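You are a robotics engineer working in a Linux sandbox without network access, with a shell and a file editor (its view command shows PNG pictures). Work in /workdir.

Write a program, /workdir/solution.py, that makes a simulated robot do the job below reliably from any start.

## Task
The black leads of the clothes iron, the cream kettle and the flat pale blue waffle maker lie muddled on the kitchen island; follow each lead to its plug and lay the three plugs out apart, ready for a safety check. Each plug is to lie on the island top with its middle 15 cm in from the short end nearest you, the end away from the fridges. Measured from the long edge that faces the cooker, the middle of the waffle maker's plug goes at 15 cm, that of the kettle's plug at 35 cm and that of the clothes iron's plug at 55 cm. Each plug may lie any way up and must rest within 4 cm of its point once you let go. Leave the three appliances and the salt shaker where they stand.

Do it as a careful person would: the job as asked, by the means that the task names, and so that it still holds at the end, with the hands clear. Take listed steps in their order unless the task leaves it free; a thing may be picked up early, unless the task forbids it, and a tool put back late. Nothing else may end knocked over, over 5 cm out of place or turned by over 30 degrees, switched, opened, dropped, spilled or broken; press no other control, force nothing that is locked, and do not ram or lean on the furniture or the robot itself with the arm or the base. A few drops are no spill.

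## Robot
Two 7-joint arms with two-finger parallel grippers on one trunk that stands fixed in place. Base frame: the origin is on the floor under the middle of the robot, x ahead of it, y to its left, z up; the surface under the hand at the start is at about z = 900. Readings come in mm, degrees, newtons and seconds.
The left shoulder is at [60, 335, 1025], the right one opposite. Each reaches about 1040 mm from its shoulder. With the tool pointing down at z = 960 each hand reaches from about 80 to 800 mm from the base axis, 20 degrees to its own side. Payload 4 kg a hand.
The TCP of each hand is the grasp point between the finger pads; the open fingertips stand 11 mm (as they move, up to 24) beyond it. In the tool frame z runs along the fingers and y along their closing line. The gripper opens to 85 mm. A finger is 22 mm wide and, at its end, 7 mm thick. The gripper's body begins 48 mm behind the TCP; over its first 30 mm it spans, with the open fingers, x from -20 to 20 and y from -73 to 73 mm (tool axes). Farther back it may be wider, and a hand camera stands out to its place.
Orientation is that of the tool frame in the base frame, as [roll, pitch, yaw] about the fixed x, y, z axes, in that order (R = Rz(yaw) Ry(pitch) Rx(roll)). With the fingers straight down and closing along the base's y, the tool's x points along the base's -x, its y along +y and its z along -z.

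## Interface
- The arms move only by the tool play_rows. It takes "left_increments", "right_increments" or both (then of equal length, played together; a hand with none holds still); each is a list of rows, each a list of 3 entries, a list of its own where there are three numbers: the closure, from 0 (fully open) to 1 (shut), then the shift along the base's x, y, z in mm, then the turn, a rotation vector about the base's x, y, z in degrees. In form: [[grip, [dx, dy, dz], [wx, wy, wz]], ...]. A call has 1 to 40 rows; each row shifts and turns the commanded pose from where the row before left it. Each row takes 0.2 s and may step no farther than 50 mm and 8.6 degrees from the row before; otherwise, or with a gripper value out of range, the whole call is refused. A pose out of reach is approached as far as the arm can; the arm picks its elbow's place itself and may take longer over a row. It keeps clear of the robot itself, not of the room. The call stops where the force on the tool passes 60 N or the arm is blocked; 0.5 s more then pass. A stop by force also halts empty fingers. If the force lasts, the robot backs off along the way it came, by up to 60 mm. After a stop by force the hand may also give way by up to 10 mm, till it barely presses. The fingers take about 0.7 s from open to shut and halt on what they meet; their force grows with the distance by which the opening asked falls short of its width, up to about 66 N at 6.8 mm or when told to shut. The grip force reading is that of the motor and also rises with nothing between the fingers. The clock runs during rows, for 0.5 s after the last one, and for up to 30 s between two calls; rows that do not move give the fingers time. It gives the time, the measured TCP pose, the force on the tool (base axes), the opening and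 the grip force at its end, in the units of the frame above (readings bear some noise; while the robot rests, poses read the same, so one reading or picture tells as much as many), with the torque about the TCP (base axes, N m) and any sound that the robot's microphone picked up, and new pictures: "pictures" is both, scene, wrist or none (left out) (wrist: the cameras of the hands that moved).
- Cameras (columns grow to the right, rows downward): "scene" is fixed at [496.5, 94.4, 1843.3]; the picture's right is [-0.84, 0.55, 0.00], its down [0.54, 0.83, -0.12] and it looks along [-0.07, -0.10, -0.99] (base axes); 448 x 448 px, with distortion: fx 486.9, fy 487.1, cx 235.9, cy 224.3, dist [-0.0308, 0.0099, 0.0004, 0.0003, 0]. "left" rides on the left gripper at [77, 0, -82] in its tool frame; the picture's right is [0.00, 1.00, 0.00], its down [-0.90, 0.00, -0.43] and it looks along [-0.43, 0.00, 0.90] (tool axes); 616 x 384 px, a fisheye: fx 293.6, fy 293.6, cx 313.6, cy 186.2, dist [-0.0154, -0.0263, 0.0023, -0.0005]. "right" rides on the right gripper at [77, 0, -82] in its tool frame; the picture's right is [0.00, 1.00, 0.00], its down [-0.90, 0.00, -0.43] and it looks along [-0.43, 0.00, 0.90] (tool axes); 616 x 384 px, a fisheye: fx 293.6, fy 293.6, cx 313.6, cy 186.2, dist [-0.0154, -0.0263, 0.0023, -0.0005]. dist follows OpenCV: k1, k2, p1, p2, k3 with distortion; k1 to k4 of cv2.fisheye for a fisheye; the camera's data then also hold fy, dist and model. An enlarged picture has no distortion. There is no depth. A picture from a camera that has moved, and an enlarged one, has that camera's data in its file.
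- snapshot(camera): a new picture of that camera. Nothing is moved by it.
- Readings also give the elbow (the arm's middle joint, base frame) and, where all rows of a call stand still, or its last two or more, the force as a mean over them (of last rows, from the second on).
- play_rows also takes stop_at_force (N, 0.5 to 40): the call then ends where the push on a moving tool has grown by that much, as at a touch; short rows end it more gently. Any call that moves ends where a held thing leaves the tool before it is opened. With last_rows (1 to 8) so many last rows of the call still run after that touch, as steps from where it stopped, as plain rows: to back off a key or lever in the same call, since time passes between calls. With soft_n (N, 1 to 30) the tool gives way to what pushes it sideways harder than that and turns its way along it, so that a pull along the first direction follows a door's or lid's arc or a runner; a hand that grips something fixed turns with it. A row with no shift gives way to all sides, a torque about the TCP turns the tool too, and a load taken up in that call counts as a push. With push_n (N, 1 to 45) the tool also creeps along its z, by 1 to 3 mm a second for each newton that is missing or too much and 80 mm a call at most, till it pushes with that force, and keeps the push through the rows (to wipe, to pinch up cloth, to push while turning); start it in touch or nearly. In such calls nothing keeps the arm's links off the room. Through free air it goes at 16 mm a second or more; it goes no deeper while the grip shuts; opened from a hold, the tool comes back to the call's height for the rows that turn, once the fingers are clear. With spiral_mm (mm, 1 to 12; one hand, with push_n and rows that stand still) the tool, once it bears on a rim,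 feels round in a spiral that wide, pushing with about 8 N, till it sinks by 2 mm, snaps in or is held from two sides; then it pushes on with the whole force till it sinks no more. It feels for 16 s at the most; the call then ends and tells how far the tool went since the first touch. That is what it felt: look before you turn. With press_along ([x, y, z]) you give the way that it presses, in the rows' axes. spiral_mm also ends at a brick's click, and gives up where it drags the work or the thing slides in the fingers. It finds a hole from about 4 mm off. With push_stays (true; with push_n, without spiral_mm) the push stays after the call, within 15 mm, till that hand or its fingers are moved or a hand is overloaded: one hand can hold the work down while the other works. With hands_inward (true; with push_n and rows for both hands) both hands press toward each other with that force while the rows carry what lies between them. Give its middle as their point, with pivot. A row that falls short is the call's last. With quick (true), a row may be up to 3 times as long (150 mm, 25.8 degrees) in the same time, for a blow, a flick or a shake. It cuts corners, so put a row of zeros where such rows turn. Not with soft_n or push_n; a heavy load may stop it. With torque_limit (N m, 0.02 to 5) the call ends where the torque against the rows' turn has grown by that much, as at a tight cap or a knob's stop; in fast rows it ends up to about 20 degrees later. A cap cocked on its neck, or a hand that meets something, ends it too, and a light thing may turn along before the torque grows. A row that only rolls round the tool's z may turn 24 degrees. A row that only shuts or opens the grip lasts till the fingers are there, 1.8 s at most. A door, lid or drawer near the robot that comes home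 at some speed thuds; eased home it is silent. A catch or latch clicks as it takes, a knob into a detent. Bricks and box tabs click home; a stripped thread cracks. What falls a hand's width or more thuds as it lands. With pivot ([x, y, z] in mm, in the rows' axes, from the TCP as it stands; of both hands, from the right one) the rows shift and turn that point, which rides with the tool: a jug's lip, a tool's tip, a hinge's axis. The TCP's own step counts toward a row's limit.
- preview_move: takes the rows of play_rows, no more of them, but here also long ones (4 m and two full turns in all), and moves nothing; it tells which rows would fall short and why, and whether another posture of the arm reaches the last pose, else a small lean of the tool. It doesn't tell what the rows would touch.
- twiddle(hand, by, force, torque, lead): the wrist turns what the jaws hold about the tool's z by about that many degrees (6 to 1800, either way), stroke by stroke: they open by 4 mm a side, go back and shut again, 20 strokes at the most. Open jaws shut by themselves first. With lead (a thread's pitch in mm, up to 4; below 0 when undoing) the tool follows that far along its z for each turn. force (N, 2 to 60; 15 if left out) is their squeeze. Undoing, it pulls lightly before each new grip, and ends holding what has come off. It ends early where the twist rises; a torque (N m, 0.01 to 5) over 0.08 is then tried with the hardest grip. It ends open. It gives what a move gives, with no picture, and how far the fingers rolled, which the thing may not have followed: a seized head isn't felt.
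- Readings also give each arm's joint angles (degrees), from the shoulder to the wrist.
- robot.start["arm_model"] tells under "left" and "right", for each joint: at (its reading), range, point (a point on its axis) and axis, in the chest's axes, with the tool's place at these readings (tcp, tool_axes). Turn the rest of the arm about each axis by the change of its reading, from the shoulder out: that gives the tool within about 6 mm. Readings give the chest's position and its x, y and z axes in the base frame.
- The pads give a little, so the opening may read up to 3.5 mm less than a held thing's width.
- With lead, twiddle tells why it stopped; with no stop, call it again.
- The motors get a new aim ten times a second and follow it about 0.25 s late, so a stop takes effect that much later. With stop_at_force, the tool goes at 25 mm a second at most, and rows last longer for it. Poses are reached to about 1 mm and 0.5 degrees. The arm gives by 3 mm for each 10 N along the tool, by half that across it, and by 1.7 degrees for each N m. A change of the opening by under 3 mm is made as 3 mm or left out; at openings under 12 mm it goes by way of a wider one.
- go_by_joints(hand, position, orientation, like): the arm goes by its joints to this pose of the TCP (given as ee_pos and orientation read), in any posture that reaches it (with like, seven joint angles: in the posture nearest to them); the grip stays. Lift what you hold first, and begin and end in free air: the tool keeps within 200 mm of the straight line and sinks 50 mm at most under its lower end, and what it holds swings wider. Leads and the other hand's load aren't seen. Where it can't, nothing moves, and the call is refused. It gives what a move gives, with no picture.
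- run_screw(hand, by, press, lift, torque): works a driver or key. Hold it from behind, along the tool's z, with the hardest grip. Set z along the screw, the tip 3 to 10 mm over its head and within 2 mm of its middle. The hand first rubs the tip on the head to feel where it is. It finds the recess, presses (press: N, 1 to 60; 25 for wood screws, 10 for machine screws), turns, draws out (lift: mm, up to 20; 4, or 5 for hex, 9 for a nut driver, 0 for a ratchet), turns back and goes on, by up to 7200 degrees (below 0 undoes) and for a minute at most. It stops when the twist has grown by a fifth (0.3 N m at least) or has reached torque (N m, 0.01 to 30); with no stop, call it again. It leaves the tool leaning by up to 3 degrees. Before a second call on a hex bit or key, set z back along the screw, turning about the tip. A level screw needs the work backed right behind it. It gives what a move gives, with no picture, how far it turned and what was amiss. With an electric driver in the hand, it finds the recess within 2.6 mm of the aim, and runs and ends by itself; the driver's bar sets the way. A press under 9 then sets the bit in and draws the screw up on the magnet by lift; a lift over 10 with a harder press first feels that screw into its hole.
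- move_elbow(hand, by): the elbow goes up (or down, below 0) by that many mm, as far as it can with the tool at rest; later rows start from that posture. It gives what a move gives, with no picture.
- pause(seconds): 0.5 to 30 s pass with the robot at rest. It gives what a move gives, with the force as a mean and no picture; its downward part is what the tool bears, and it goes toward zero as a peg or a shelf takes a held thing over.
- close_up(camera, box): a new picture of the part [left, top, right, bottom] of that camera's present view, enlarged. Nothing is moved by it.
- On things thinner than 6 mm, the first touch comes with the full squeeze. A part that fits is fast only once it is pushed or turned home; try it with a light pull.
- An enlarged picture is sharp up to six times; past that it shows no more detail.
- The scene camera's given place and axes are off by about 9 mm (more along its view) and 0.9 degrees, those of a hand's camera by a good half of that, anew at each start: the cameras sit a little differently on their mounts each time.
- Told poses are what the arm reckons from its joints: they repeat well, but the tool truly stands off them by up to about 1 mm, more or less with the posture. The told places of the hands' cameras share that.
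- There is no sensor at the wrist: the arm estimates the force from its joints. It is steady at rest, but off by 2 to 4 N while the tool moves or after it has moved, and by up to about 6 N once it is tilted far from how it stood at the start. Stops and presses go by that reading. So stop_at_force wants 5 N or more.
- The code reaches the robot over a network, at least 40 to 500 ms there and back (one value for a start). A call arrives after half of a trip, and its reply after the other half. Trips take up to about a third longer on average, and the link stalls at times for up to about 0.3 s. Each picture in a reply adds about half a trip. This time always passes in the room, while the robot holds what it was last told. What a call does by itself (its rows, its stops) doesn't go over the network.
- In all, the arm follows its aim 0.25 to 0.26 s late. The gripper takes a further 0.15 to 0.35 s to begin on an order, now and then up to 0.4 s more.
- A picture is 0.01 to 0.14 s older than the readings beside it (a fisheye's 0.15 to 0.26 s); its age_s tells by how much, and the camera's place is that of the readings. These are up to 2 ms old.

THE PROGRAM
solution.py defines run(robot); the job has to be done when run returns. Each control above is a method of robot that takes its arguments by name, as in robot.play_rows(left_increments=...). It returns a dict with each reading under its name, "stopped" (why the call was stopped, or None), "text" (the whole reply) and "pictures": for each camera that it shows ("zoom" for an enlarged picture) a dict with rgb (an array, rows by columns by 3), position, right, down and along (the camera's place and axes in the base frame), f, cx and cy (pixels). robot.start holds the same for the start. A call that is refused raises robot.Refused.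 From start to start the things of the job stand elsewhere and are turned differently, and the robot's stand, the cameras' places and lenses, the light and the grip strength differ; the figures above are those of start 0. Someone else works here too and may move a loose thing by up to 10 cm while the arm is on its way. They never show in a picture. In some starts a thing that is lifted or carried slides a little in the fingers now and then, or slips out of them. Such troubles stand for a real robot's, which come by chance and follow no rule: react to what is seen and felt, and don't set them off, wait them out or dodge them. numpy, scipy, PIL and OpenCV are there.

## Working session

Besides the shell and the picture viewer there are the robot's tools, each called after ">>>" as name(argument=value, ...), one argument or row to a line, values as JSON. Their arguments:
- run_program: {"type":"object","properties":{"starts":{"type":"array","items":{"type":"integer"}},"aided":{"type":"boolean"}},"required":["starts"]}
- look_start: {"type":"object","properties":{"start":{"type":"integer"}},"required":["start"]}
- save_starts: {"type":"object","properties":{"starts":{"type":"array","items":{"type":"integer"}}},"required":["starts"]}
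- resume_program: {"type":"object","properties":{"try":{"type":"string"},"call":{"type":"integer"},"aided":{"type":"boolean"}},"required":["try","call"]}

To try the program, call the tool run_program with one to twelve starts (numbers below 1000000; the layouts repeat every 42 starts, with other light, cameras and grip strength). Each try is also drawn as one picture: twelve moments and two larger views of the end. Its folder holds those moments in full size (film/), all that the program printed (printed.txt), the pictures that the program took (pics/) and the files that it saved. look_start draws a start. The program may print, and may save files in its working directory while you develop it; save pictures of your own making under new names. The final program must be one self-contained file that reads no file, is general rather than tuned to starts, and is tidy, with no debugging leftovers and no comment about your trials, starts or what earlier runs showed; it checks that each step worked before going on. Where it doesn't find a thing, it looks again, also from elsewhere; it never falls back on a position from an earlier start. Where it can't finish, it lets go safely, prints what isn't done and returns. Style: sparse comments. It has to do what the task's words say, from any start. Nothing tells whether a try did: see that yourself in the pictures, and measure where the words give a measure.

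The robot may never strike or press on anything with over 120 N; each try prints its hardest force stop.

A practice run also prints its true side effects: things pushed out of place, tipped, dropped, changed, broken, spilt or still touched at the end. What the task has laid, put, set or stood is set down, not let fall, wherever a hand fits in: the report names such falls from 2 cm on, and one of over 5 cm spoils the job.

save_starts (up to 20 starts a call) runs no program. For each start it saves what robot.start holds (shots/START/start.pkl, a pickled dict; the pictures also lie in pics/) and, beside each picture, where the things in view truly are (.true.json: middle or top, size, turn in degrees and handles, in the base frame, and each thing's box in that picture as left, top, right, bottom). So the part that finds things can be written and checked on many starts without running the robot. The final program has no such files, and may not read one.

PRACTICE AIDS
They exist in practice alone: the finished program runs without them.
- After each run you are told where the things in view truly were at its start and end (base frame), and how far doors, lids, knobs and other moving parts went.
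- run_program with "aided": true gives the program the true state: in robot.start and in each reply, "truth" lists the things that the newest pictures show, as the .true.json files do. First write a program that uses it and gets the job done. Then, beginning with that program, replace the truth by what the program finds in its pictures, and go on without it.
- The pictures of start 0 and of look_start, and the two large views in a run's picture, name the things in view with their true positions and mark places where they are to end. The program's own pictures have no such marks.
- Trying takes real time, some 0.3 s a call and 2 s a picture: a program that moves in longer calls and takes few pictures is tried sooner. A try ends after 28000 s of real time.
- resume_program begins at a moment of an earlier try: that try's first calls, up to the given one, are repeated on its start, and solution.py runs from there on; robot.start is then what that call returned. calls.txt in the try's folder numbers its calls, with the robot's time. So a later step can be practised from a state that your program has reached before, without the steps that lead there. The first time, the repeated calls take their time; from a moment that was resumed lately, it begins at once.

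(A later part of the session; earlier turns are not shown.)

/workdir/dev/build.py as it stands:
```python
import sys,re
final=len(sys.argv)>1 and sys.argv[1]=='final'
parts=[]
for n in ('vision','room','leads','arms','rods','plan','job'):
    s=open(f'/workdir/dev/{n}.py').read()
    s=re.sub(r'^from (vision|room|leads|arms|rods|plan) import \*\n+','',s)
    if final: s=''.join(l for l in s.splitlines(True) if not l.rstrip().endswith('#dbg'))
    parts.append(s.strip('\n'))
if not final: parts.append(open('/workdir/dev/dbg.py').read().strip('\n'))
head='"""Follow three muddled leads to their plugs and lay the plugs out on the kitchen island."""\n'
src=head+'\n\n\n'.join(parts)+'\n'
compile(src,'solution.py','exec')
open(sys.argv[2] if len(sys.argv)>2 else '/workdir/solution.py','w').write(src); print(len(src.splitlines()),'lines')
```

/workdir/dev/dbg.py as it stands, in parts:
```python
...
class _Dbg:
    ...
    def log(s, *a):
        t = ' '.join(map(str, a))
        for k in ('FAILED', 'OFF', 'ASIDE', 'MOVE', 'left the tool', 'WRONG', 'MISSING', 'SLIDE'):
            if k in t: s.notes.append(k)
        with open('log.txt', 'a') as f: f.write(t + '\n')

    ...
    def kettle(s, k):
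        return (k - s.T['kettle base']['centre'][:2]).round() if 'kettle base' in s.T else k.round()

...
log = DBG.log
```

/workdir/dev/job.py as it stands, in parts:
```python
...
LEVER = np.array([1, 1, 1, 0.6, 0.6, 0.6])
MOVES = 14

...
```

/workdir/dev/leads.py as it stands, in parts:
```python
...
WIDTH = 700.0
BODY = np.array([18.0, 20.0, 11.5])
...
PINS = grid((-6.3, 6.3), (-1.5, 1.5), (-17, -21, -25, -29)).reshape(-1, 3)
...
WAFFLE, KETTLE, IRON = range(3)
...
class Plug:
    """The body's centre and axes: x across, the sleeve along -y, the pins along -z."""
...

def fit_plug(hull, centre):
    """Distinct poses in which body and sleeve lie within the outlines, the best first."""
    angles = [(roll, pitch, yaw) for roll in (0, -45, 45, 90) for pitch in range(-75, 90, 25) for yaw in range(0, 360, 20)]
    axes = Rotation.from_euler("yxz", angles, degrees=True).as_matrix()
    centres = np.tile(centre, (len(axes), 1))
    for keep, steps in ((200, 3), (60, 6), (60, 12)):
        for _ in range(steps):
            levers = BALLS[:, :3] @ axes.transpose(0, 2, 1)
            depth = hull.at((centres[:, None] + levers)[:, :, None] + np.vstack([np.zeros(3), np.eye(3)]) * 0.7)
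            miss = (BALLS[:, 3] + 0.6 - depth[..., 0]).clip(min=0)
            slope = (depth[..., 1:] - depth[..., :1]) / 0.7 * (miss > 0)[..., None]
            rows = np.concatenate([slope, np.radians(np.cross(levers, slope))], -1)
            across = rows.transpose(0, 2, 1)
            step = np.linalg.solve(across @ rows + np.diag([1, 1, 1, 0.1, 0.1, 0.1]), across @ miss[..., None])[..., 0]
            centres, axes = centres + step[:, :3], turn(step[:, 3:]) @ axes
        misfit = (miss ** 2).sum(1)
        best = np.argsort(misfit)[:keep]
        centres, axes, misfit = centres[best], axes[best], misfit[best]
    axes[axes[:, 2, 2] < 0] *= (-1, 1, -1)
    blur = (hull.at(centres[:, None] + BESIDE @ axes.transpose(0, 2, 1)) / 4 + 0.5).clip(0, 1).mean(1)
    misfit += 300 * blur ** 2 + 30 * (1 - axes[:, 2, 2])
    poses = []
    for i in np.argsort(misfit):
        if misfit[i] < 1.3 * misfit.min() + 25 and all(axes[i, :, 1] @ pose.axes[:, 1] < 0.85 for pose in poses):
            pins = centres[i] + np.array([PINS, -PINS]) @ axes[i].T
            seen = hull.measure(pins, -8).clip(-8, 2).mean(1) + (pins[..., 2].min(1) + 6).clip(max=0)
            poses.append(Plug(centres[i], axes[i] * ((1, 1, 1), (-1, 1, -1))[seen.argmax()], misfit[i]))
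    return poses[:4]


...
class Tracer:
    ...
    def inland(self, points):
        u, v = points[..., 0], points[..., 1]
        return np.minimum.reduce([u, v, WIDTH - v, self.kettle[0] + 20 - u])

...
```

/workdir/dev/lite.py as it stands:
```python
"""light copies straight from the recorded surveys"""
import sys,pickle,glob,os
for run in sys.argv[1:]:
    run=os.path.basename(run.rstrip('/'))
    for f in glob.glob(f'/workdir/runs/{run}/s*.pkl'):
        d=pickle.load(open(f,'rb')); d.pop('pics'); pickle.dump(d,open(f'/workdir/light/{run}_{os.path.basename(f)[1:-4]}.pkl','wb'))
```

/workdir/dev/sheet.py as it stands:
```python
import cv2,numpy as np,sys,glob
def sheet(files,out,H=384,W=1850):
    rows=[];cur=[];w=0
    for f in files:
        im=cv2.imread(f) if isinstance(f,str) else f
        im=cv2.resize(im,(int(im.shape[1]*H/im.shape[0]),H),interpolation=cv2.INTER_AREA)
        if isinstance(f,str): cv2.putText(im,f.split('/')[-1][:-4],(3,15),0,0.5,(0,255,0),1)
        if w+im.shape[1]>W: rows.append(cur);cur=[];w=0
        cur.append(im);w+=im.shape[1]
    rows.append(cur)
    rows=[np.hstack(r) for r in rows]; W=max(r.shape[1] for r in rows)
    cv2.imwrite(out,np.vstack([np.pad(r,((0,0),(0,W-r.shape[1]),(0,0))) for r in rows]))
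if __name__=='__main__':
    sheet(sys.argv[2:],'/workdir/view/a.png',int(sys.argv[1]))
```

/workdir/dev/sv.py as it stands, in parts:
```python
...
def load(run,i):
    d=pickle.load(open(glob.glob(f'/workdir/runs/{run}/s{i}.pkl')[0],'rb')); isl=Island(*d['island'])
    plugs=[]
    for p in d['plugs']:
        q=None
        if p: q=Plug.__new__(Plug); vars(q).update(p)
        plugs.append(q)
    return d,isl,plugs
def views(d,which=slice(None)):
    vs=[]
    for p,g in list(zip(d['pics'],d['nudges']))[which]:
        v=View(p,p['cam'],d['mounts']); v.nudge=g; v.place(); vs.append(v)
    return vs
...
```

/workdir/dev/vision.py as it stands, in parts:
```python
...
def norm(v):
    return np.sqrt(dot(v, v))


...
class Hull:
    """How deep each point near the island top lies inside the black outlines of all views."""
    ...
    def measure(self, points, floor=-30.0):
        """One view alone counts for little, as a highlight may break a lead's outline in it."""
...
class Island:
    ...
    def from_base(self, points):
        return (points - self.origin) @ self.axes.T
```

View /workdir/view/a.png

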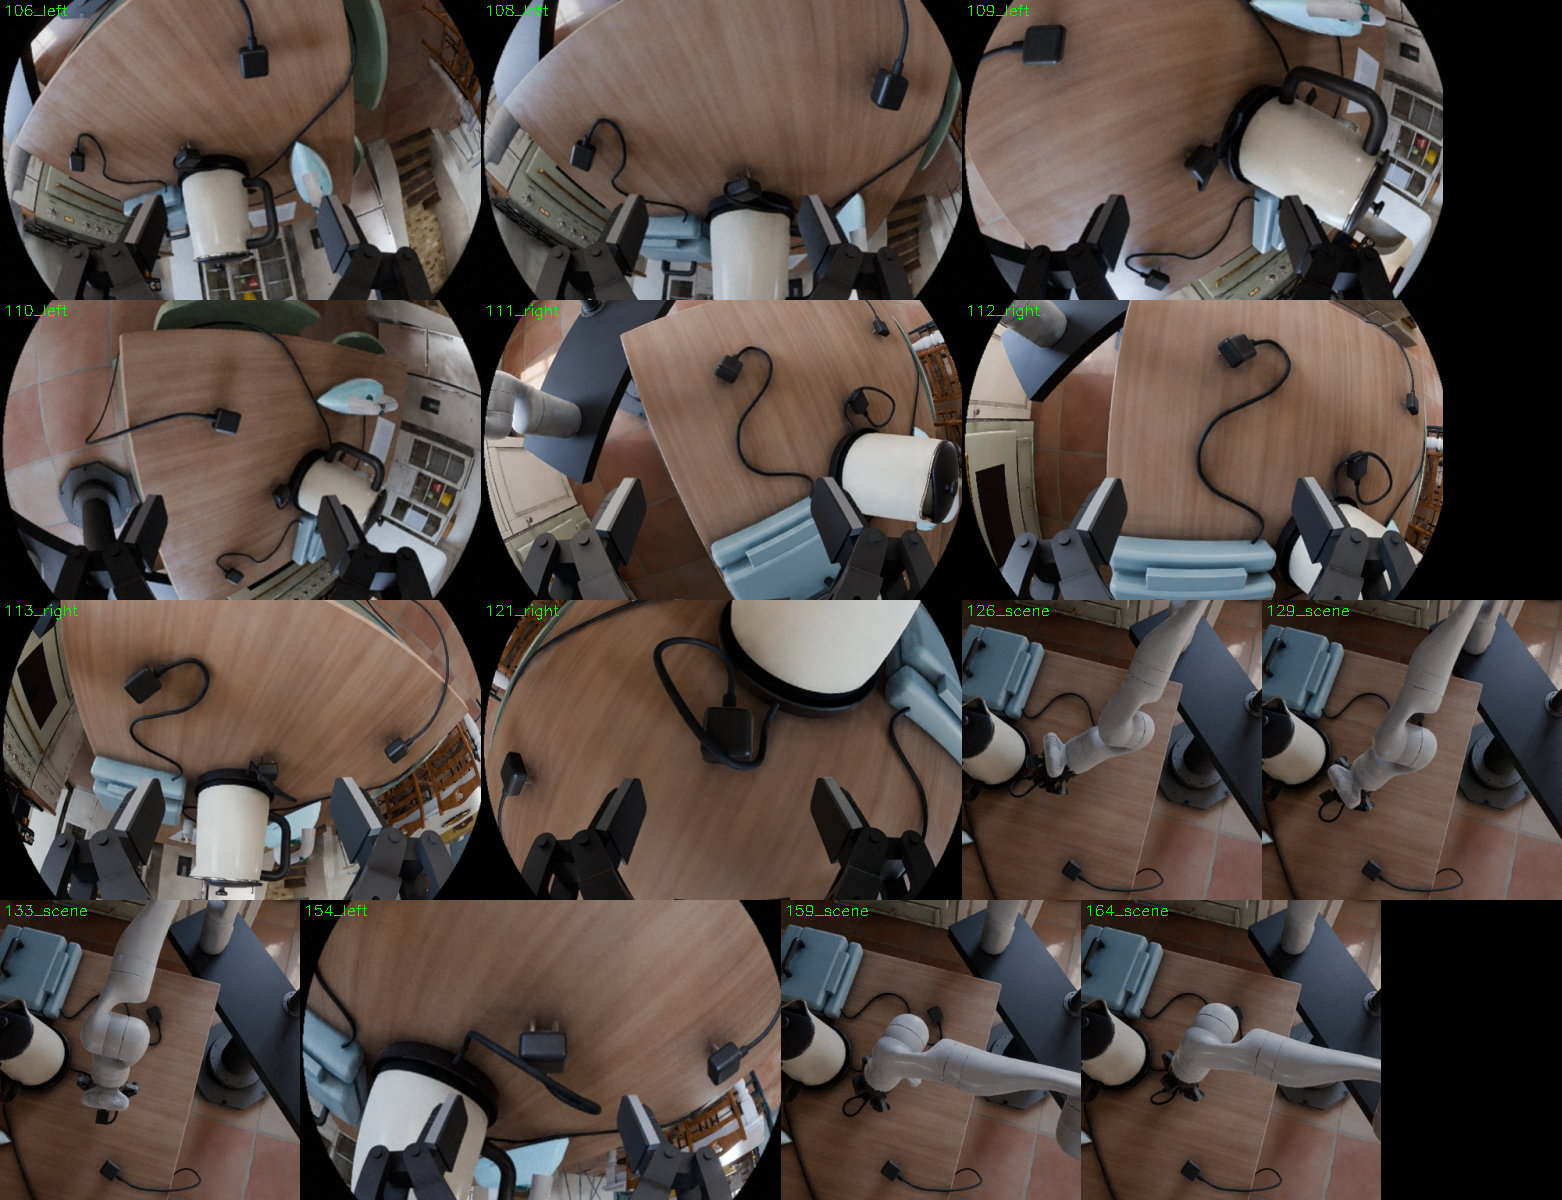

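```bash
cd /workdir/dev; export OMP_NUM_THREADS=1 OPENBLAS_NUM_THREADS=1; cat > lg2.sh <<'EOF'
#!/bin/bash
for r in "$@"; do echo "== $r"; python - /workdir/runs/$r/log.txt <<'PY'
import sys,re
o=''
for l in open(sys.argv[1]):
    l=re.sub(r' +',' ',l.strip()).replace('[ ','[').replace('( ','(')
    if l.startswith('SURVEY'):
        if o: print(o)
        m=re.findall(r'L(\d+) e(\d+) y(-?\d+)',l); o='S%s m%s %s'%(l.split()[1],l.split()[3],' '.join('L%s%s%s'%(a,'!e'+b if int(b)>6 else '','!y' if abs(int(c))>30 else '') for a,b,c in m))+(' MISSING' if 'MISSING' in l else '')
    elif l.startswith('truth') or l.startswith('FINAL'): o+=' '+re.search(r'\[[^\]]*\]',l).group(0).replace('.','')
    elif l.startswith('MOVE'): o+=' | '+' '.join(l.split()[1:3])+' '+re.search(r'effort (\[[^\]]*\])',l).group(1).replace('.','')
    elif l.startswith('cost'): o+=' c%s w%s'%(l.split()[1],re.search(r'width (\d+)',l).group(1))+' spin%.0f'%float(re.search(r'swing \[([^\]]*)',l).group(1).split()[4])
    elif l.startswith('grip'): o+=' g'+l.split()[1]
    elif l.startswith('forces'): o+=' F%d'%max(eval(re.search(r'\[.*?\]',l).group(0)))+l[l.index(' tug'):].replace(' None','')[:22]
    elif l.startswith(('FAILED','SLIDE','OFF')): o+=' '+l[:12]
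    elif 'left the tool' in l: o+=' SLIP'
print(o)
PY
done
EOF
chmod +x lg2.sh; ./lg2.sh 016_start27 016_start30 016_start32 016_start33 016_start34; python sv.py 016_start30 0 1 2 3 016_start32 0 2 3 4 016_start33 0 1 2 3 016_start34 0 2 5 9
```

```text
== 016_start27
S0 m2 L95 L325 L165 [146 125 110]
S1 m3 L10!e195 L325!e196 L165 [146 125 110] | I home [11 0 0] c3 w36 spin0 g36.0 F4 tug 0.0
S2 m24 L375 L320 L125 [146 125 4] | W home [0 5 4] c150 w36 spin-60 g36.0 F4 tug 7.9
S3 m90 L575 L325 L125 [34 125 4] | W home [1 5 4] c2 w36 spin0 g36.0 F4 tug inf
S4 m69 L580 L100 L125 [27 125 4] | K home [0 6 2] c7 w36 spin0 g36.0 F4 tug inf
S5 m31 L10 L320 L125 [27 94 4] | K home [0 2 6] c77 w36 spin-38 g36.0 F3 tug 6.9
S6 m24 L10 L325 L125 [30 34 4] | W home [0 0 4] c1 w36 spin0 g36.0 F2 tug inf
S7 m23 L10 L320 L125 [26 34 4] | K home [0 0 2] c38 w36 spin-20 g36.0 F2 tug 4.9
S8 m89 L635 L325 L125 [26 6 4] [26 6 4]
== 016_start30
S0 m53 L450 L320 L240 [68 109 102] | W home [2 17 2] c83 w36 spin2 g36.0 F5 tug 1.2
S1 m70 L445 L320 L240 [3 116 102] | I home [0 8 2] c3 w36 spin0 g36.0 F3 tug 0.0
S2 m57 L445 L320 L185 [3 116 3] | W ASIDE [0 12 2] c105 w36 spin-84 g36.0 SLIP F3 tug 5.4 stopped in ro FAILED carry
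S3 m61 L450 L320 L185 [26 116 3] | W ASIDE [3 0 2] c123 w36 spin-41 g36.0 F3 tug 2.3
S4 m70 L445 L320 L185 [268 116 3] | K home [4 0 2] c141 w36 spin164 g36.0 SLIP F3 tug 4.2 stopped in ro FAILED carry
S5 m65 L450 L320 L185 [268 101 3] | K home [4 4 2] c141 w36 spin91 g36.0 F5 tug 5.8
S6 m84 L445 L320 L185 [266 1 3] | W home [9 9 2] c63 w36 spin68 g36.0 F4 tug 6.3
S7 m100 L450 L325 L185 [20 70 3] | K home [8 2 2] c52 w36 spin51 g36.0 F4 tug 4.9
S8 m42 L445 L320 L185 [65 3 3] | W home [21 1 2] c54 w36 spin20 FAILED take
S9 m52 L445 L320 L185 [65 3 3] | W home [27 1 2] c65 w23 spin26 g24.0 F4 tug 3.0
S10 m42 L445 L320 L185 [10 17 3] [10 17 3]
== 016_start32
S0 m64 L445 L320!y L600 [158 90 89] | W home [1 19 24] c83 w36 spin-107 g36.0 F5 tug 1.7
S1 m91 L445 L320 L605 [7 81 89] | W ASIDE [0 5 8] c74 w36 spin-9 g36.0 F3 tug 1.9
S2 m94 L445 L320 L600 [85 81 89] | W home [24 4 8] c104 w36 spin5 g30.8 FAILED take
S3 m86 L445 L320 L600 [83 81 89] | W home [22 4 8] c101 w36 spin107 g43.2 FAILED take
S4 m96 L440 L320 L605 [80 81 89] | W home [39 6 25] c109 w11 spin89 g4.4 F3 tug 2.4
S5 m81 L445 L320 L605 [48 81 89] | W home [21 5 8] c90 w23 spin-52 g24.4 F4 tug 2.5
S6 m89 L445 L320 L610 [3 81 89] | I home [26 4 8] c10 w36 spin0 g36.4 F2 tug 0.0
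S7 m47 L450 L320 L605 [3 81 1] | K home [26 12 12] c40 w36 spin-126 g36.0 F3 tug 2.7
S8 m47 L445 L320 L605 [3 23 1] [3 23 1]
== 016_start33
S0 m122 L450 L330 L575 [69 117 136] | I home [4 5 3] c6 w36 spin0 g36.0 F3 tug 0.0
S1 m151 L450 L330 L595 [69 116 3] | W home [2 5 3] c93 w36 spin24 g36.0 F4 tug 3.5
S2 m154 L445 L330 L595 [9 116 3] | W ASIDE [4 3 3] c109 w36 spin44 g36.0 F3 tug 4.8
S3 m164 L445 L325 L595 [34 117 3] | W home [0 1 3] c88 w36 spin-21 g36.0 F4 tug 2.8
S4 m143 L445 L320 L595 [7 117 3] | W ASIDE [1 4 3] c103 w36 spin74 g36.0 F4 tug 5.9
S5 m154 L445 L335 L595 [79 116 3] | W home [4 3 3] c100 w36 spin-41 g36.0 F5 tug 3.8
S6 m155 L445 L325 L595 [4 116 3] | W ASIDE [0 2 5] c102 w36 spin53 g36.0 F3 tug 4.8
S7 m136 L445 L315 L590 [82 116 3] | W home [6 4 3] c101 w36 spin-9 g36.0 F5 tug 4.4
S8 m159 L450 L335 L270 [6 116 3] | W ASIDE [0 1 3] c106 w36 spin57 g36.4 F4 tug 5.6
S9 m163 L445 L330 L270 [62 116 3] | W home [36 2 3] c133 w11 spin-142 g3.6 F4 tug 2.9
S10 m142 L440 L335 L595 [33 115 3] | K home [17 2 3] c59 w36 spin9 g36.0 F3 tug 3.0
S11 m154 L450 L325 L590 [34 4 3] [34 4 3]
== 016_start34
S0 m168 L450 L325!y L170 [155 144 69] | W home [0 6 2] c81 w36 spin-17 g35.9 F4 tug 3.2
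S1 m186 L455 L325!y L175 [15 144 69] | I home [2 6 2] c3 w36 spin0 g36.4 F3 tug 0.0
S2 m173 L450 L325 L130!y [15 144 2] | I home [2 6 3] c5 w36 spin0 g41.1 FAILED take
S3 m169 L450 L325 L130!y [15 144 3] | K home [1 5 30] c56 w36 spin53 g35.9 F2 tug 3.3
S4 m177 L450 L325 L130!y [15 11 3] | I home [2 0 31] c32 w36 spin0 g40.8 FAILED take
S5 m176 L450 L325 L130!y [15 11 4] | I home [1 0 31] c33 w36 spin0 g36.4 F2 tug 0.0
S6 m197 L455 L325 L135!y [15 11 6] | I home [2 0 33] c33 w11 spin0 FAILED take
S7 m184 L455 L325 L135!y [15 11 8] | I home [2 0 47] c48 w36 spin0 g35.9 F4 tug 0.0
S8 m173 L455 L325 L135!y [15 11 4] | I home [2 0 47] c51 w36 spin0 g42.4 FAILED take
S9 m183 L450 L325 L135!y [15 11 4] | I home [1 0 60] c62 w36 spin0 g41.1 FAILED take
S10 m185 L450 L325 L135!y [15 11 3] | K ASIDE [1 0 72] c43 w36 spin6 g35.9 F3 tug 6.3
S11 m174 L450 L320 L135!y [15 82 3] | K home [2 0 70] c38 w36 spin7 g35.9 F3 tug 3.2
S12 m178 L450 L325 L135!y [15 15 3] | K ASIDE [2 0 68] c48 w36 spin51 g35.9 F3 tug 5.0
S13 m178 L450 L320 L135!y [15 91 3] | K home [1 0 68] c36 w36 spin-101 g35.9 F4 tug 3.0
S14 m178 L450 L320 L135!y [15 16 3] [15 16 3]
```

View /workdir/view/a.png

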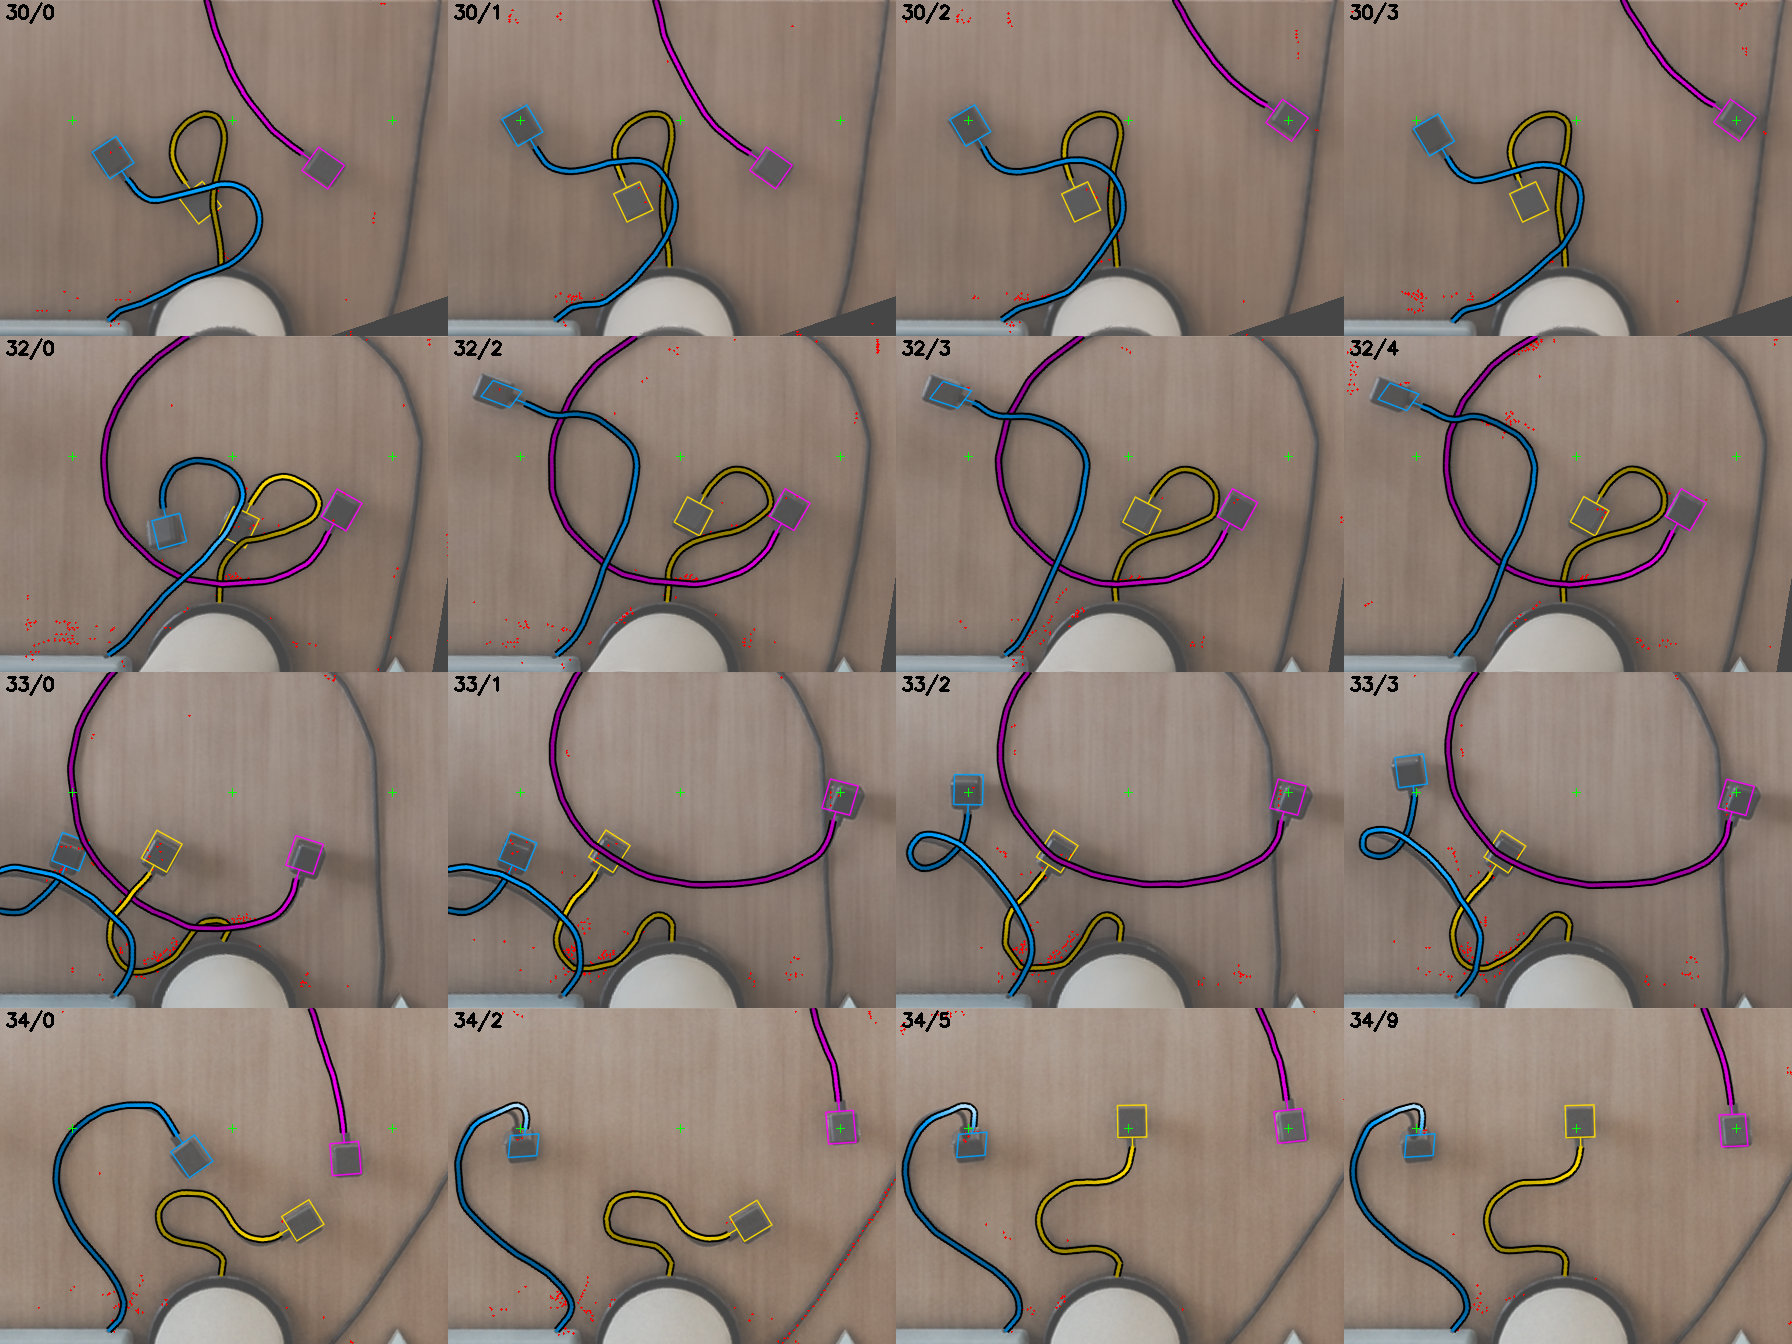

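```bash
cd /workdir/dev; export OMP_NUM_THREADS=1 OPENBLAS_NUM_THREADS=1; python lite.py ../runs/016* >/dev/null; ls ../light | wc -l; grep -h "^MOVE" /dev/null; for f in ../runs/01[0-6]_*/log.txt; do python - $f <<'EOF'
import sys,re
o=[];n=None
for l in open(sys.argv[1]):
    if l.startswith('SURVEY'): n=l.split()[1]
    m=re.match(r'MOVE (\w) .*effort \[([^\]]*)\]',l)
    if m:
        e=[float(x) for x in m.group(2).split()]
        if e['WKI'.index(m.group(1))]>25: o.append('%s:%s%d'%(n,m.group(1),e['WKI'.index(m.group(1))]))
if o: print(sys.argv[1].split('/')[2],*o)
EOF
done; ls ../runs | sed 's/.*start//' | sort -n | uniq | tr '\n' ' '; for f in ../runs/01[0-6]_*/s0.pkl; do echo $f; done | sed 's/.*start//; s/\/.*//' | sort -n | uniq | tr '\n' ' '; df -h /workdir | tail -1
```

```text
327
010_start11 3:I26
011_start16 3:W29
011_start17 6:K36
011_start5 4:W54
013_start20 2:W33 3:W49
013_start21 6:K26 7:K33
013_start24 7:W29 11:K47
013_start25 5:W30 7:W26 9:W35 10:W26
015_start17 3:K33 4:K26 5:K52 6:K67
015_start24 4:I38
015_start27 2:W30 3:W26 5:W37 7:W29 9:K28
015_start5 2:W57 5:W33 6:W37 7:W31 8:W52 9:W42 10:W51 11:W46
016_start30 9:W27
016_start31 1:K45 3:K48 4:K47 13:W31 14:K52
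016_start32 4:W39
016_start33 9:W36
016_start34 4:I31 5:I31 6:I33 7:I47 8:I47 9:I60
0 1 2 3 4 5 6 7 8 9 10 11 12 13 14 15 16 17 18 19 20 21 22 23 24 25 26 27 28 29 30 31 32 33 34 35 38 1 2 3 4 5 6 7 8 9 10 11 12 13 14 15 16 17 18 19 20 21 24 25 26 27 28 29 30 31 32 33 34 35 /dev/vda        252G  8.8G   73G  11% /
```

```bash
cd /workdir/dev; export OMP_NUM_THREADS=1 OPENBLAS_NUM_THREADS=1; cat > ed.py <<'EOF'
def sub(f,a,b):
    s=open(f).read(); assert s.count(a)==1,(f,a,s.count(a)); open(f,'w').write(s.replace(a,b))
def cut(f,a,b,new):
    s=open(f).read(); assert s.count(a)==1,(f,a,s.count(a)); i=s.index(a); j=s.index(b,i+1) if b else len(s); open(f,'w').write(s[:i]+new+s[j:])
EOF
python - <<'EOF'
from ed import *
cut('leads.py','            pins = centres[i] + np.array([PINS, -PINS])','    return poses[:4]','''            poses.append(Plug(centres[i], axes[i] * pins_side(hull, centres[i], axes[i]), misfit[i]))
''')
sub('leads.py','def fit_plug(hull, centre):','''def pins_side(hull, centre, axes):
    """Signs for the axes that put the pins where something shows, and where they let the plug rest on the top."""
    pins = centre + np.array([PINS, -PINS]) @ axes.T
    lowest = np.minimum(pins[..., 2].min(1) - 2, centre[2] + 2 - BODY @ abs(axes[2]))
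    score = hull.measure(pins, -8).clip(-8, 2).mean(1) - (abs(lowest) - 5).clip(0, 14)
    return (1, 1, 1) if score[0] > score[1] else (-1, 1, -1)


def fit_plug(hull, centre):''')
sub('leads.py','return np.minimum.reduce([u, v, WIDTH - v, self.kettle[0] + 20 - u])','return np.minimum.reduce([u, v, WIDTH - v, max(self.kettle[0], self.outlets[WAFFLE, 0]) + 20 - u])')
EOF
cat > t45.py <<'EOF'
from sv import *
import glob,os
N=['waffle iron plug','kettle base plug','iron plug']; n=bad=0
for f in sorted(glob.glob('/workdir/runs/01[56]*/s*.pkl')):
    run=f.split('/')[-2]; i=int(os.path.basename(f)[1:-4]); d,isl,ps=load(run,i)
    ks=[k for k,p in enumerate(ps) if p and (not d['act'] or d['act']['kind']==k)]
    if not ks: continue
    vs=views(d); h=Hull.__new__(Hull); h.views,h.island,h.kettle=vs[::-1],isl,d['K']
    for k in ks:
        p=ps[k]; off=(isl.from_base(np.array(d['T'][N[k]]['centre']))-p.centre)@p.axes
        if abs(abs(off[2])-9.5)>4 or norm(off)>16: continue
        s=pins_side(h,p.centre,p.axes)[2]; n+=1
        if s*off[2]>0: bad+=1; print(run,i,k,'tilt',d['T'][N[k]]['tilt'],p.centre.round(),p.axes[2].round(2))
print(n,bad)
EOF
time python t45.py; sed -i 's/^MOVES = 14/MOVES = 0/' job.py; python build.py; sed -i 's/^MOVES = 0/MOVES = 14/' job.py
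```

```text
173 0
1577 lines
real	1m54.428s
user	1m54.029s
sys	0m1.849s
```

>>> run_program(
  starts=[36,37,38,39,40,41,22,23],
  aided=true,
)

```text
start 36: the program ran to its end; ended at 43 s after 13 calls; force stops 0; side effects: none; picture: runs/017_start36/film.png
truly, at the start (base frame, mm): waffle iron plug middle [558.0, -181.0, 921.0], turned 124.0 degrees; island top top [887.0, -329.0, 900.0], turned -45.0 degrees; kettle base plug middle [596.0, 9.0, 921.0], turned 6.0 degrees; iron plug middle [675.0, 72.0, 921.0], turned 54.0 degrees; kettle base cord middle [588.0, -116.0, 921.0]; kettle lid middle [730.0, -188.0, 1115.0], turned to -0.0 degrees (shut 0.0, open 82.0); waffle iron cord middle [647.0, -137.0, 920.0]; waffle iron lid middle [628.0, -402.0, 955.0], turned to -0.0 degrees (shut 0.0, open 100.0); kettle middle [751.0, -169.0, 1014.0], turned 45.0 degrees; kettle base middle [728.0, -191.0, 911.0], turned 45.0 degrees; waffle iron middle [635.0, -408.0, 931.0], turned 45.0 degrees
truly, at the end (base frame, mm): waffle iron plug middle [558.0, -181.0, 921.0], turned 124.0 degrees; island top top [887.0, -329.0, 900.0], turned -45.0 degrees; kettle base plug middle [596.0, 9.0, 921.0], turned 6.0 degrees; iron plug middle [675.0, 72.0, 921.0], turned 54.0 degrees; waffle iron lid middle [628.0, -402.0, 955.0], turned to -0.0 degrees (shut 0.0, open 100.0); waffle iron middle [635.0, -408.0, 931.0], turned 45.0 degrees; waffle iron dial middle [758.0, -461.0, 931.0], turned to 0.0 degrees (shut 0.0, open 200.0)
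truly, parts that move: kettle lid turns from 0 (shut) to 82 (open) degrees: -0 at the start, -0 to -0 on the way, -0 at the end; waffle iron lid turns from 0 (shut) to 100 (open) degrees: -0 at the start, -0 to -0 on the way, -0 at the end; waffle iron dial turns from 0 (shut) to 200 (open) degrees: 0 at the start, 0 to 0 on the way, 0 at the end; kettle switch turns from 0 (shut) to 14 (open) degrees: 0 at the start, 0 to 0 on the way, 0 at the end; iron heat dial turns from 0 (shut) to 270 (open) degrees: 0 at the start, 0 to 0 on the way, 0 at the end; right stool seat slides from 0 (shut) to 140 (open) mm: 135 at the start, 135 to 135 on the way, 135 at the end
Not done (too many tries): the plug of the waffle maker and of the kettle and of the clothes iron.
[160.  49.  80.] surveys 1 {} {} t43 real 95

start 37: the program ran to its end; ended at 45 s after 13 calls; force stops 0; side effects: none; picture: runs/017_start37/film.png
truly, at the start (base frame, mm): waffle iron plug middle [571.0, -165.0, 921.0], turned 13.0 degrees; island top top [887.0, -329.0, 900.0], turned -45.0 degrees; kettle base plug middle [652.0, -54.0, 921.0], turned 171.0 degrees; iron plug middle [723.0, 16.0, 921.0], turned 177.0 degrees; waffle iron cord middle [562.0, -253.0, 947.0]; kettle base cord middle [639.0, -53.0, 954.0]; kettle lid middle [730.0, -188.0, 1115.0], turned to -0.0 degrees (shut 0.0, open 82.0); kettle middle [751.0, -169.0, 1014.0], turned 45.0 degrees; waffle iron lid middle [628.0, -402.0, 955.0], turned to -0.0 degrees (shut 0.0, open 100.0); kettle base middle [728.0, -191.0, 911.0], turned 45.0 degrees; waffle iron middle [635.0, -408.0, 931.0], turned 45.0 degrees
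truly, at the end (base frame, mm): waffle iron plug middle [571.0, -165.0, 921.0], turned 13.0 degrees; island top top [887.0, -329.0, 900.0], turned -45.0 degrees; kettle base plug middle [652.0, -54.0, 921.0], turned 171.0 degrees; iron plug middle [723.0, 16.0, 921.0], turned 177.0 degrees; waffle iron lid middle [628.0, -402.0, 955.0], turned to -0.0 degrees (shut 0.0, open 100.0); waffle iron middle [635.0, -408.0, 931.0], turned 45.0 degrees; waffle iron cord middle [562.0, -253.0, 947.0]; waffle iron dial middle [758.0, -461.0, 931.0], turned to 0.0 degrees (shut 0.0, open 200.0)
truly, parts that move: kettle lid turns from 0 (shut) to 82 (open) degrees: -0 at the start, -0 to -0 on the way, -0 at the end; waffle iron lid turns from 0 (shut) to 100 (open) degrees: -0 at the start, -0 to -0 on the way, -0 at the end; waffle iron dial turns from 0 (shut) to 200 (open) degrees: 0 at the start, 0 to 0 on the way, 0 at the end; kettle switch turns from 0 (shut) to 14 (open) degrees: 0 at the start, 0 to 0 on the way, 0 at the end; right stool seat slides from 0 (shut) to 140 (open) mm: 135 at the start, 135 to 135 on the way, 135 at the end; iron heat dial turns from 0 (shut) to 270 (open) degrees: 0 at the start, 0 to 0 on the way, 0 at the end
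Not done (too many tries): the plug of the waffle maker and of the kettle and of the clothes iron.
[169. 123. 140.] surveys 1 {} {} t44 real 95

start 38: the program ran to its end; ended at 47 s after 13 calls; force stops 0; side effects: none; picture: runs/017_start38/film.png
truly, at the start (base frame, mm): waffle iron plug middle [609.0, -223.0, 921.0], turned -137.0 degrees; island top top [958.0, -329.0, 900.0], turned -45.0 degrees; kettle base plug middle [596.0, -50.0, 921.0], turned -2.0 degrees; iron plug middle [736.0, -11.0, 921.0], turned -89.0 degrees
truly, at the end (base frame, mm): waffle iron plug middle [609.0, -223.0, 921.0], turned -137.0 degrees; island top top [958.0, -329.0, 900.0], turned -45.0 degrees; kettle base plug middle [596.0, -50.0, 921.0], turned -2.0 degrees; iron plug middle [736.0, -11.0, 921.0], turned -89.0 degrees; waffle iron lid middle [699.0, -402.0, 955.0], turned to -0.0 degrees (shut 0.0, open 100.0); waffle iron middle [705.0, -408.0, 931.0], turned 45.0 degrees
truly, parts that move: waffle iron lid turns from 0 (shut) to 100 (open) degrees: -0 at the start, -0 to -0 on the way, -0 at the end; kettle lid turns from 0 (shut) to 82 (open) degrees: -0 at the start, -0 to -0 on the way, -0 at the end; kettle switch turns from 0 (shut) to 14 (open) degrees: 0 at the start, 0 to 0 on the way, 0 at the end; right stool seat slides from 0 (shut) to 140 (open) mm: 135 at the start, 135 to 135 on the way, 135 at the end; iron heat dial turns from 0 (shut) to 270 (open) degrees: 0 at the start, 0 to 0 on the way, 0 at the end
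Not done (too many tries): the plug of the waffle maker and of the kettle and of the clothes iron.
[161.  64. 164.] surveys 1 {} {} t46 real 94

start 39: the program ran to its end; ended at 46 s after 13 calls; force stops 0; side effects: none; picture: runs/017_start39/film.png
truly, at the start (base frame, mm): waffle iron plug middle [538.0, -26.0, 921.0], turned 59.0 degrees; island top top [887.0, -329.0, 900.0], turned -45.0 degrees; kettle base plug middle [610.0, -6.0, 921.0], turned -126.0 degrees; iron plug middle [702.0, 71.0, 921.0], turned 137.0 degrees; kettle base cord middle [567.0, -58.0, 929.0]; waffle iron cord middle [646.0, -113.0, 918.0]; kettle lid middle [730.0, -188.0, 1115.0], turned to -0.0 degrees (shut 0.0, open 82.0); kettle middle [751.0, -169.0, 1014.0], turned 45.0 degrees; waffle iron lid middle [628.0, -402.0, 955.0], turned to -0.0 degrees (shut 0.0, open 100.0); kettle base middle [728.0, -191.0, 911.0], turned 45.0 degrees; waffle iron middle [635.0, -408.0, 931.0], turned 45.0 degrees
truly, at the end (base frame, mm): waffle iron plug middle [538.0, -26.0, 921.0], turned 59.0 degrees; island top top [887.0, -329.0, 900.0], turned -45.0 degrees; kettle base plug middle [610.0, -6.0, 921.0], turned -126.0 degrees; iron plug middle [702.0, 71.0, 921.0], turned 137.0 degrees; waffle iron lid middle [628.0, -402.0, 955.0], turned to -0.0 degrees (shut 0.0, open 100.0); waffle iron middle [635.0, -408.0, 931.0], turned 45.0 degrees; waffle iron dial middle [758.0, -461.0, 931.0], turned to 0.0 degrees (shut 0.0, open 200.0)
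truly, parts that move: kettle lid turns from 0 (shut) to 82 (open) degrees: -0 at the start, -0 to -0 on the way, -0 at the end; waffle iron lid turns from 0 (shut) to 100 (open) degrees: -0 at the start, -0 to -0 on the way, -0 at the end; waffle iron dial turns from 0 (shut) to 200 (open) degrees: 0 at the start, 0 to 0 on the way, 0 at the end; kettle switch turns from 0 (shut) to 14 (open) degrees: 0 at the start, 0 to 0 on the way, 0 at the end; iron heat dial turns from 0 (shut) to 270 (open) degrees: 0 at the start, 0 to 0 on the way, 0 at the end; right stool seat slides from 0 (shut) to 140 (open) mm: 135 at the start, 135 to 135 on the way, 135 at the end
Not done (too many tries): the plug of the waffle maker and of the kettle and of the clothes iron.
[170.  65.  81.] surveys 1 {} {} t45 real 97

start 40: the program ran to its end; ended at 39 s after 12 calls; force stops 0; side effects: none; picture: runs/017_start40/film.png
truly, at the start (base frame, mm): waffle iron plug middle [605.0, 38.0, 921.0], turned -63.0 degrees; island top top [958.0, -258.0, 900.0], turned -45.0 degrees; kettle base plug middle [670.0, 102.0, 921.0], turned 56.0 degrees; iron plug middle [773.0, 150.0, 921.0], turned -22.0 degrees; waffle iron cord middle [558.0, -107.0, 912.0]; kettle base cord middle [680.0, -9.0, 914.0]; waffle iron lid middle [699.0, -331.0, 955.0], turned to -0.0 degrees (shut 0.0, open 100.0); kettle lid middle [801.0, -117.0, 1115.0], turned to -0.0 degrees (shut 0.0, open 82.0); waffle iron middle [705.0, -338.0, 931.0], turned 45.0 degrees; kettle middle [821.0, -98.0, 1014.0], turned 45.0 degrees; kettle base middle [799.0, -120.0, 911.0], turned 45.0 degrees; iron cord middle [776.0, 2.0, 903.0]
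truly, at the end (base frame, mm): waffle iron plug middle [605.0, 38.0, 921.0], turned -63.0 degrees; island top top [958.0, -258.0, 900.0], turned -45.0 degrees; kettle base plug middle [670.0, 102.0, 921.0], turned 56.0 degrees; iron plug middle [773.0, 150.0, 921.0], turned -22.0 degrees; waffle iron lid middle [699.0, -331.0, 955.0], turned to -0.0 degrees (shut 0.0, open 100.0); waffle iron middle [705.0, -338.0, 931.0], turned 45.0 degrees
truly, parts that move: waffle iron lid turns from 0 (shut) to 100 (open) degrees: -0 at the start, -0 to -0 on the way, -0 at the end; kettle lid turns from 0 (shut) to 82 (open) degrees: -0 at the start, -0 to -0 on the way, -0 at the end; waffle iron dial turns from 0 (shut) to 200 (open) degrees: 0 at the start, 0 to 0 on the way, 0 at the end; kettle switch turns from 0 (shut) to 14 (open) degrees: 0 at the start, 0 to 0 on the way, 0 at the end; iron heat dial turns from 0 (shut) to 270 (open) degrees: 0 at the start, 0 to 0 on the way, 0 at the end; right stool seat slides from 0 (shut) to 140 (open) mm: 135 at the start, 135 to 135 on the way, 135 at the end
Not done (too many tries): the plug of the waffle maker and of the kettle and of the clothes iron.
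[162.  56.  73.] surveys 1 {} {} t38 real 83

start 41: the program ran to its end; ended at 39 s after 13 calls; force stops 0; side effects: none; picture: runs/017_start41/film.png
truly, at the start (base frame, mm): waffle iron plug middle [535.0, -103.0, 921.0], turned 47.0 degrees; island top top [923.0, -293.0, 900.0], turned -45.0 degrees; kettle base plug middle [552.0, -2.0, 921.0], turned 86.0 degrees; iron plug middle [650.0, 85.0, 920.0], turned 110.0 degrees; waffle iron cord middle [646.0, -109.0, 919.0]; kettle lid middle [766.0, -153.0, 1115.0], turned to -0.0 degrees (shut 0.0, open 82.0); kettle base cord middle [661.0, 3.0, 916.0]; waffle iron lid middle [664.0, -367.0, 955.0], turned to -0.0 degrees (shut 0.0, open 100.0); kettle middle [786.0, -133.0, 1014.0], turned 45.0 degrees; waffle iron middle [670.0, -373.0, 931.0], turned 45.0 degrees; kettle base middle [764.0, -156.0, 911.0], turned 45.0 degrees
truly, at the end (base frame, mm): waffle iron plug middle [535.0, -103.0, 921.0], turned 47.0 degrees; island top top [923.0, -293.0, 900.0], turned -45.0 degrees; kettle base plug middle [552.0, -2.0, 921.0], turned 86.0 degrees; iron plug middle [650.0, 85.0, 920.0], turned 110.0 degrees; waffle iron lid middle [664.0, -367.0, 955.0], turned to -0.0 degrees (shut 0.0, open 100.0); waffle iron middle [670.0, -373.0, 931.0], turned 45.0 degrees; waffle iron dial middle [793.0, -425.0, 931.0], turned to 0.0 degrees (shut 0.0, open 200.0)
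truly, parts that move: kettle lid turns from 0 (shut) to 82 (open) degrees: -0 at the start, -0 to -0 on the way, -0 at the end; waffle iron lid turns from 0 (shut) to 100 (open) degrees: -0 at the start, -0 to -0 on the way, -0 at the end; waffle iron dial turns from 0 (shut) to 200 (open) degrees: 0 at the start, 0 to 0 on the way, 0 at the end; kettle switch turns from 0 (shut) to 14 (open) degrees: 0 at the start, 0 to 0 on the way, 0 at the end; right stool seat slides from 0 (shut) to 140 (open) mm: 135 at the start, 135 to 135 on the way, 135 at the end; iron heat dial turns from 0 (shut) to 270 (open) degrees: 0 at the start, 0 to 0 on the way, 0 at the end
Not done (too many tries): the plug of the waffle maker and of the kettle and of the clothes iron.
[ 94.  57. 126.] surveys 1 {} {} t39 real 90

start 22: the program ran to its end; ended at 48 s after 13 calls; force stops 0; side effects: none; picture: runs/017_start22/film.png
truly, at the start (base frame, mm): waffle iron plug middle [513.0, -257.0, 920.0], turned -35.0 degrees; island top top [887.0, -329.0, 900.0], turned -45.0 degrees; kettle base plug middle [598.0, -122.0, 921.0], turned 124.0 degrees; iron plug middle [611.0, -4.0, 920.0], turned -41.0 degrees; waffle iron cord middle [492.0, -239.0, 907.0]; kettle lid middle [730.0, -188.0, 1115.0], turned to -0.0 degrees (shut 0.0, open 82.0); waffle iron lid middle [628.0, -402.0, 955.0], turned to -0.0 degrees (shut 0.0, open 100.0); kettle base cord middle [639.0, -97.0, 935.0]; waffle iron middle [635.0, -408.0, 931.0], turned 45.0 degrees; kettle middle [751.0, -169.0, 1014.0], turned 45.0 degrees; kettle base middle [728.0, -191.0, 911.0], turned 45.0 degrees; iron cord middle [660.0, -56.0, 870.0]
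truly, at the end (base frame, mm): waffle iron plug middle [513.0, -257.0, 920.0], turned -35.0 degrees; island top top [887.0, -329.0, 900.0], turned -45.0 degrees; kettle base plug middle [598.0, -122.0, 921.0], turned 124.0 degrees; iron plug middle [611.0, -4.0, 920.0], turned -41.0 degrees; waffle iron lid middle [628.0, -402.0, 955.0], turned to -0.0 degrees (shut 0.0, open 100.0); waffle iron middle [635.0, -408.0, 931.0], turned 45.0 degrees; waffle iron cord middle [492.0, -239.0, 907.0]; waffle iron dial middle [758.0, -461.0, 931.0], turned to 0.0 degrees (shut 0.0, open 200.0)
truly, parts that move: kettle lid turns from 0 (shut) to 82 (open) degrees: -0 at the start, -0 to -0 on the way, -0 at the end; waffle iron lid turns from 0 (shut) to 100 (open) degrees: -0 at the start, -0 to -0 on the way, -0 at the end; waffle iron dial turns from 0 (shut) to 200 (open) degrees: 0 at the start, 0 to 0 on the way, 0 at the end; kettle switch turns from 0 (shut) to 14 (open) degrees: 0 at the start, 0 to 0 on the way, 0 at the end; right stool seat slides from 0 (shut) to 140 (open) mm: 135 at the start, 135 to 135 on the way, 135 at the end; iron heat dial turns from 0 (shut) to 270 (open) degrees: 0 at the start, 0 to 0 on the way, 0 at the end
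Not done (too many tries): the plug of the waffle maker and of the kettle and of the clothes iron.
[165. 141. 173.] surveys 1 {} {} t48 real 96

start 23: the program ran to its end; ended at 37 s after 12 calls; force stops 0; side effects: none; picture: runs/017_start23/film.png
truly, at the start (base frame, mm): waffle iron plug middle [598.0, -121.0, 921.0], turned 74.0 degrees; island top top [958.0, -258.0, 900.0], turned -45.0 degrees; kettle base plug middle [693.0, 21.0, 921.0], turned 64.0 degrees; iron plug middle [717.0, 107.0, 921.0], turned 65.0 degrees; waffle iron cord middle [669.0, -132.0, 959.0]; kettle lid middle [801.0, -117.0, 1115.0], turned to -0.0 degrees (shut 0.0, open 82.0); kettle base cord middle [729.0, 5.0, 941.0]; waffle iron lid middle [699.0, -331.0, 955.0], turned to -0.0 degrees (shut 0.0, open 100.0); kettle middle [821.0, -98.0, 1014.0], turned 45.0 degrees; waffle iron middle [705.0, -338.0, 931.0], turned 45.0 degrees; kettle base middle [799.0, -120.0, 911.0], turned 45.0 degrees
truly, at the end (base frame, mm): waffle iron plug middle [598.0, -121.0, 921.0], turned 74.0 degrees; island top top [958.0, -258.0, 900.0], turned -45.0 degrees; kettle base plug middle [693.0, 21.0, 921.0], turned 64.0 degrees; iron plug middle [717.0, 107.0, 921.0], turned 65.0 degrees; waffle iron lid middle [699.0, -331.0, 955.0], turned to -0.0 degrees (shut 0.0, open 100.0); waffle iron middle [705.0, -338.0, 931.0], turned 45.0 degrees
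truly, parts that move: kettle lid turns from 0 (shut) to 82 (open) degrees: -0 at the start, -0 to -0 on the way, -0 at the end; waffle iron lid turns from 0 (shut) to 100 (open) degrees: -0 at the start, -0 to -0 on the way, -0 at the end; kettle switch turns from 0 (shut) to 14 (open) degrees: 0 at the start, 0 to 0 on the way, 0 at the end; iron heat dial turns from 0 (shut) to 270 (open) degrees: 0 at the start, 0 to 0 on the way, 0 at the end; right stool seat slides from 0 (shut) to 140 (open) mm: 135 at the start, 135 to 135 on the way, 135 at the end
Not done (too many tries): the plug of the waffle maker and of the kettle and of the clothes iron.
[136.  96. 123.] surveys 1 {} {} t36 real 87
```

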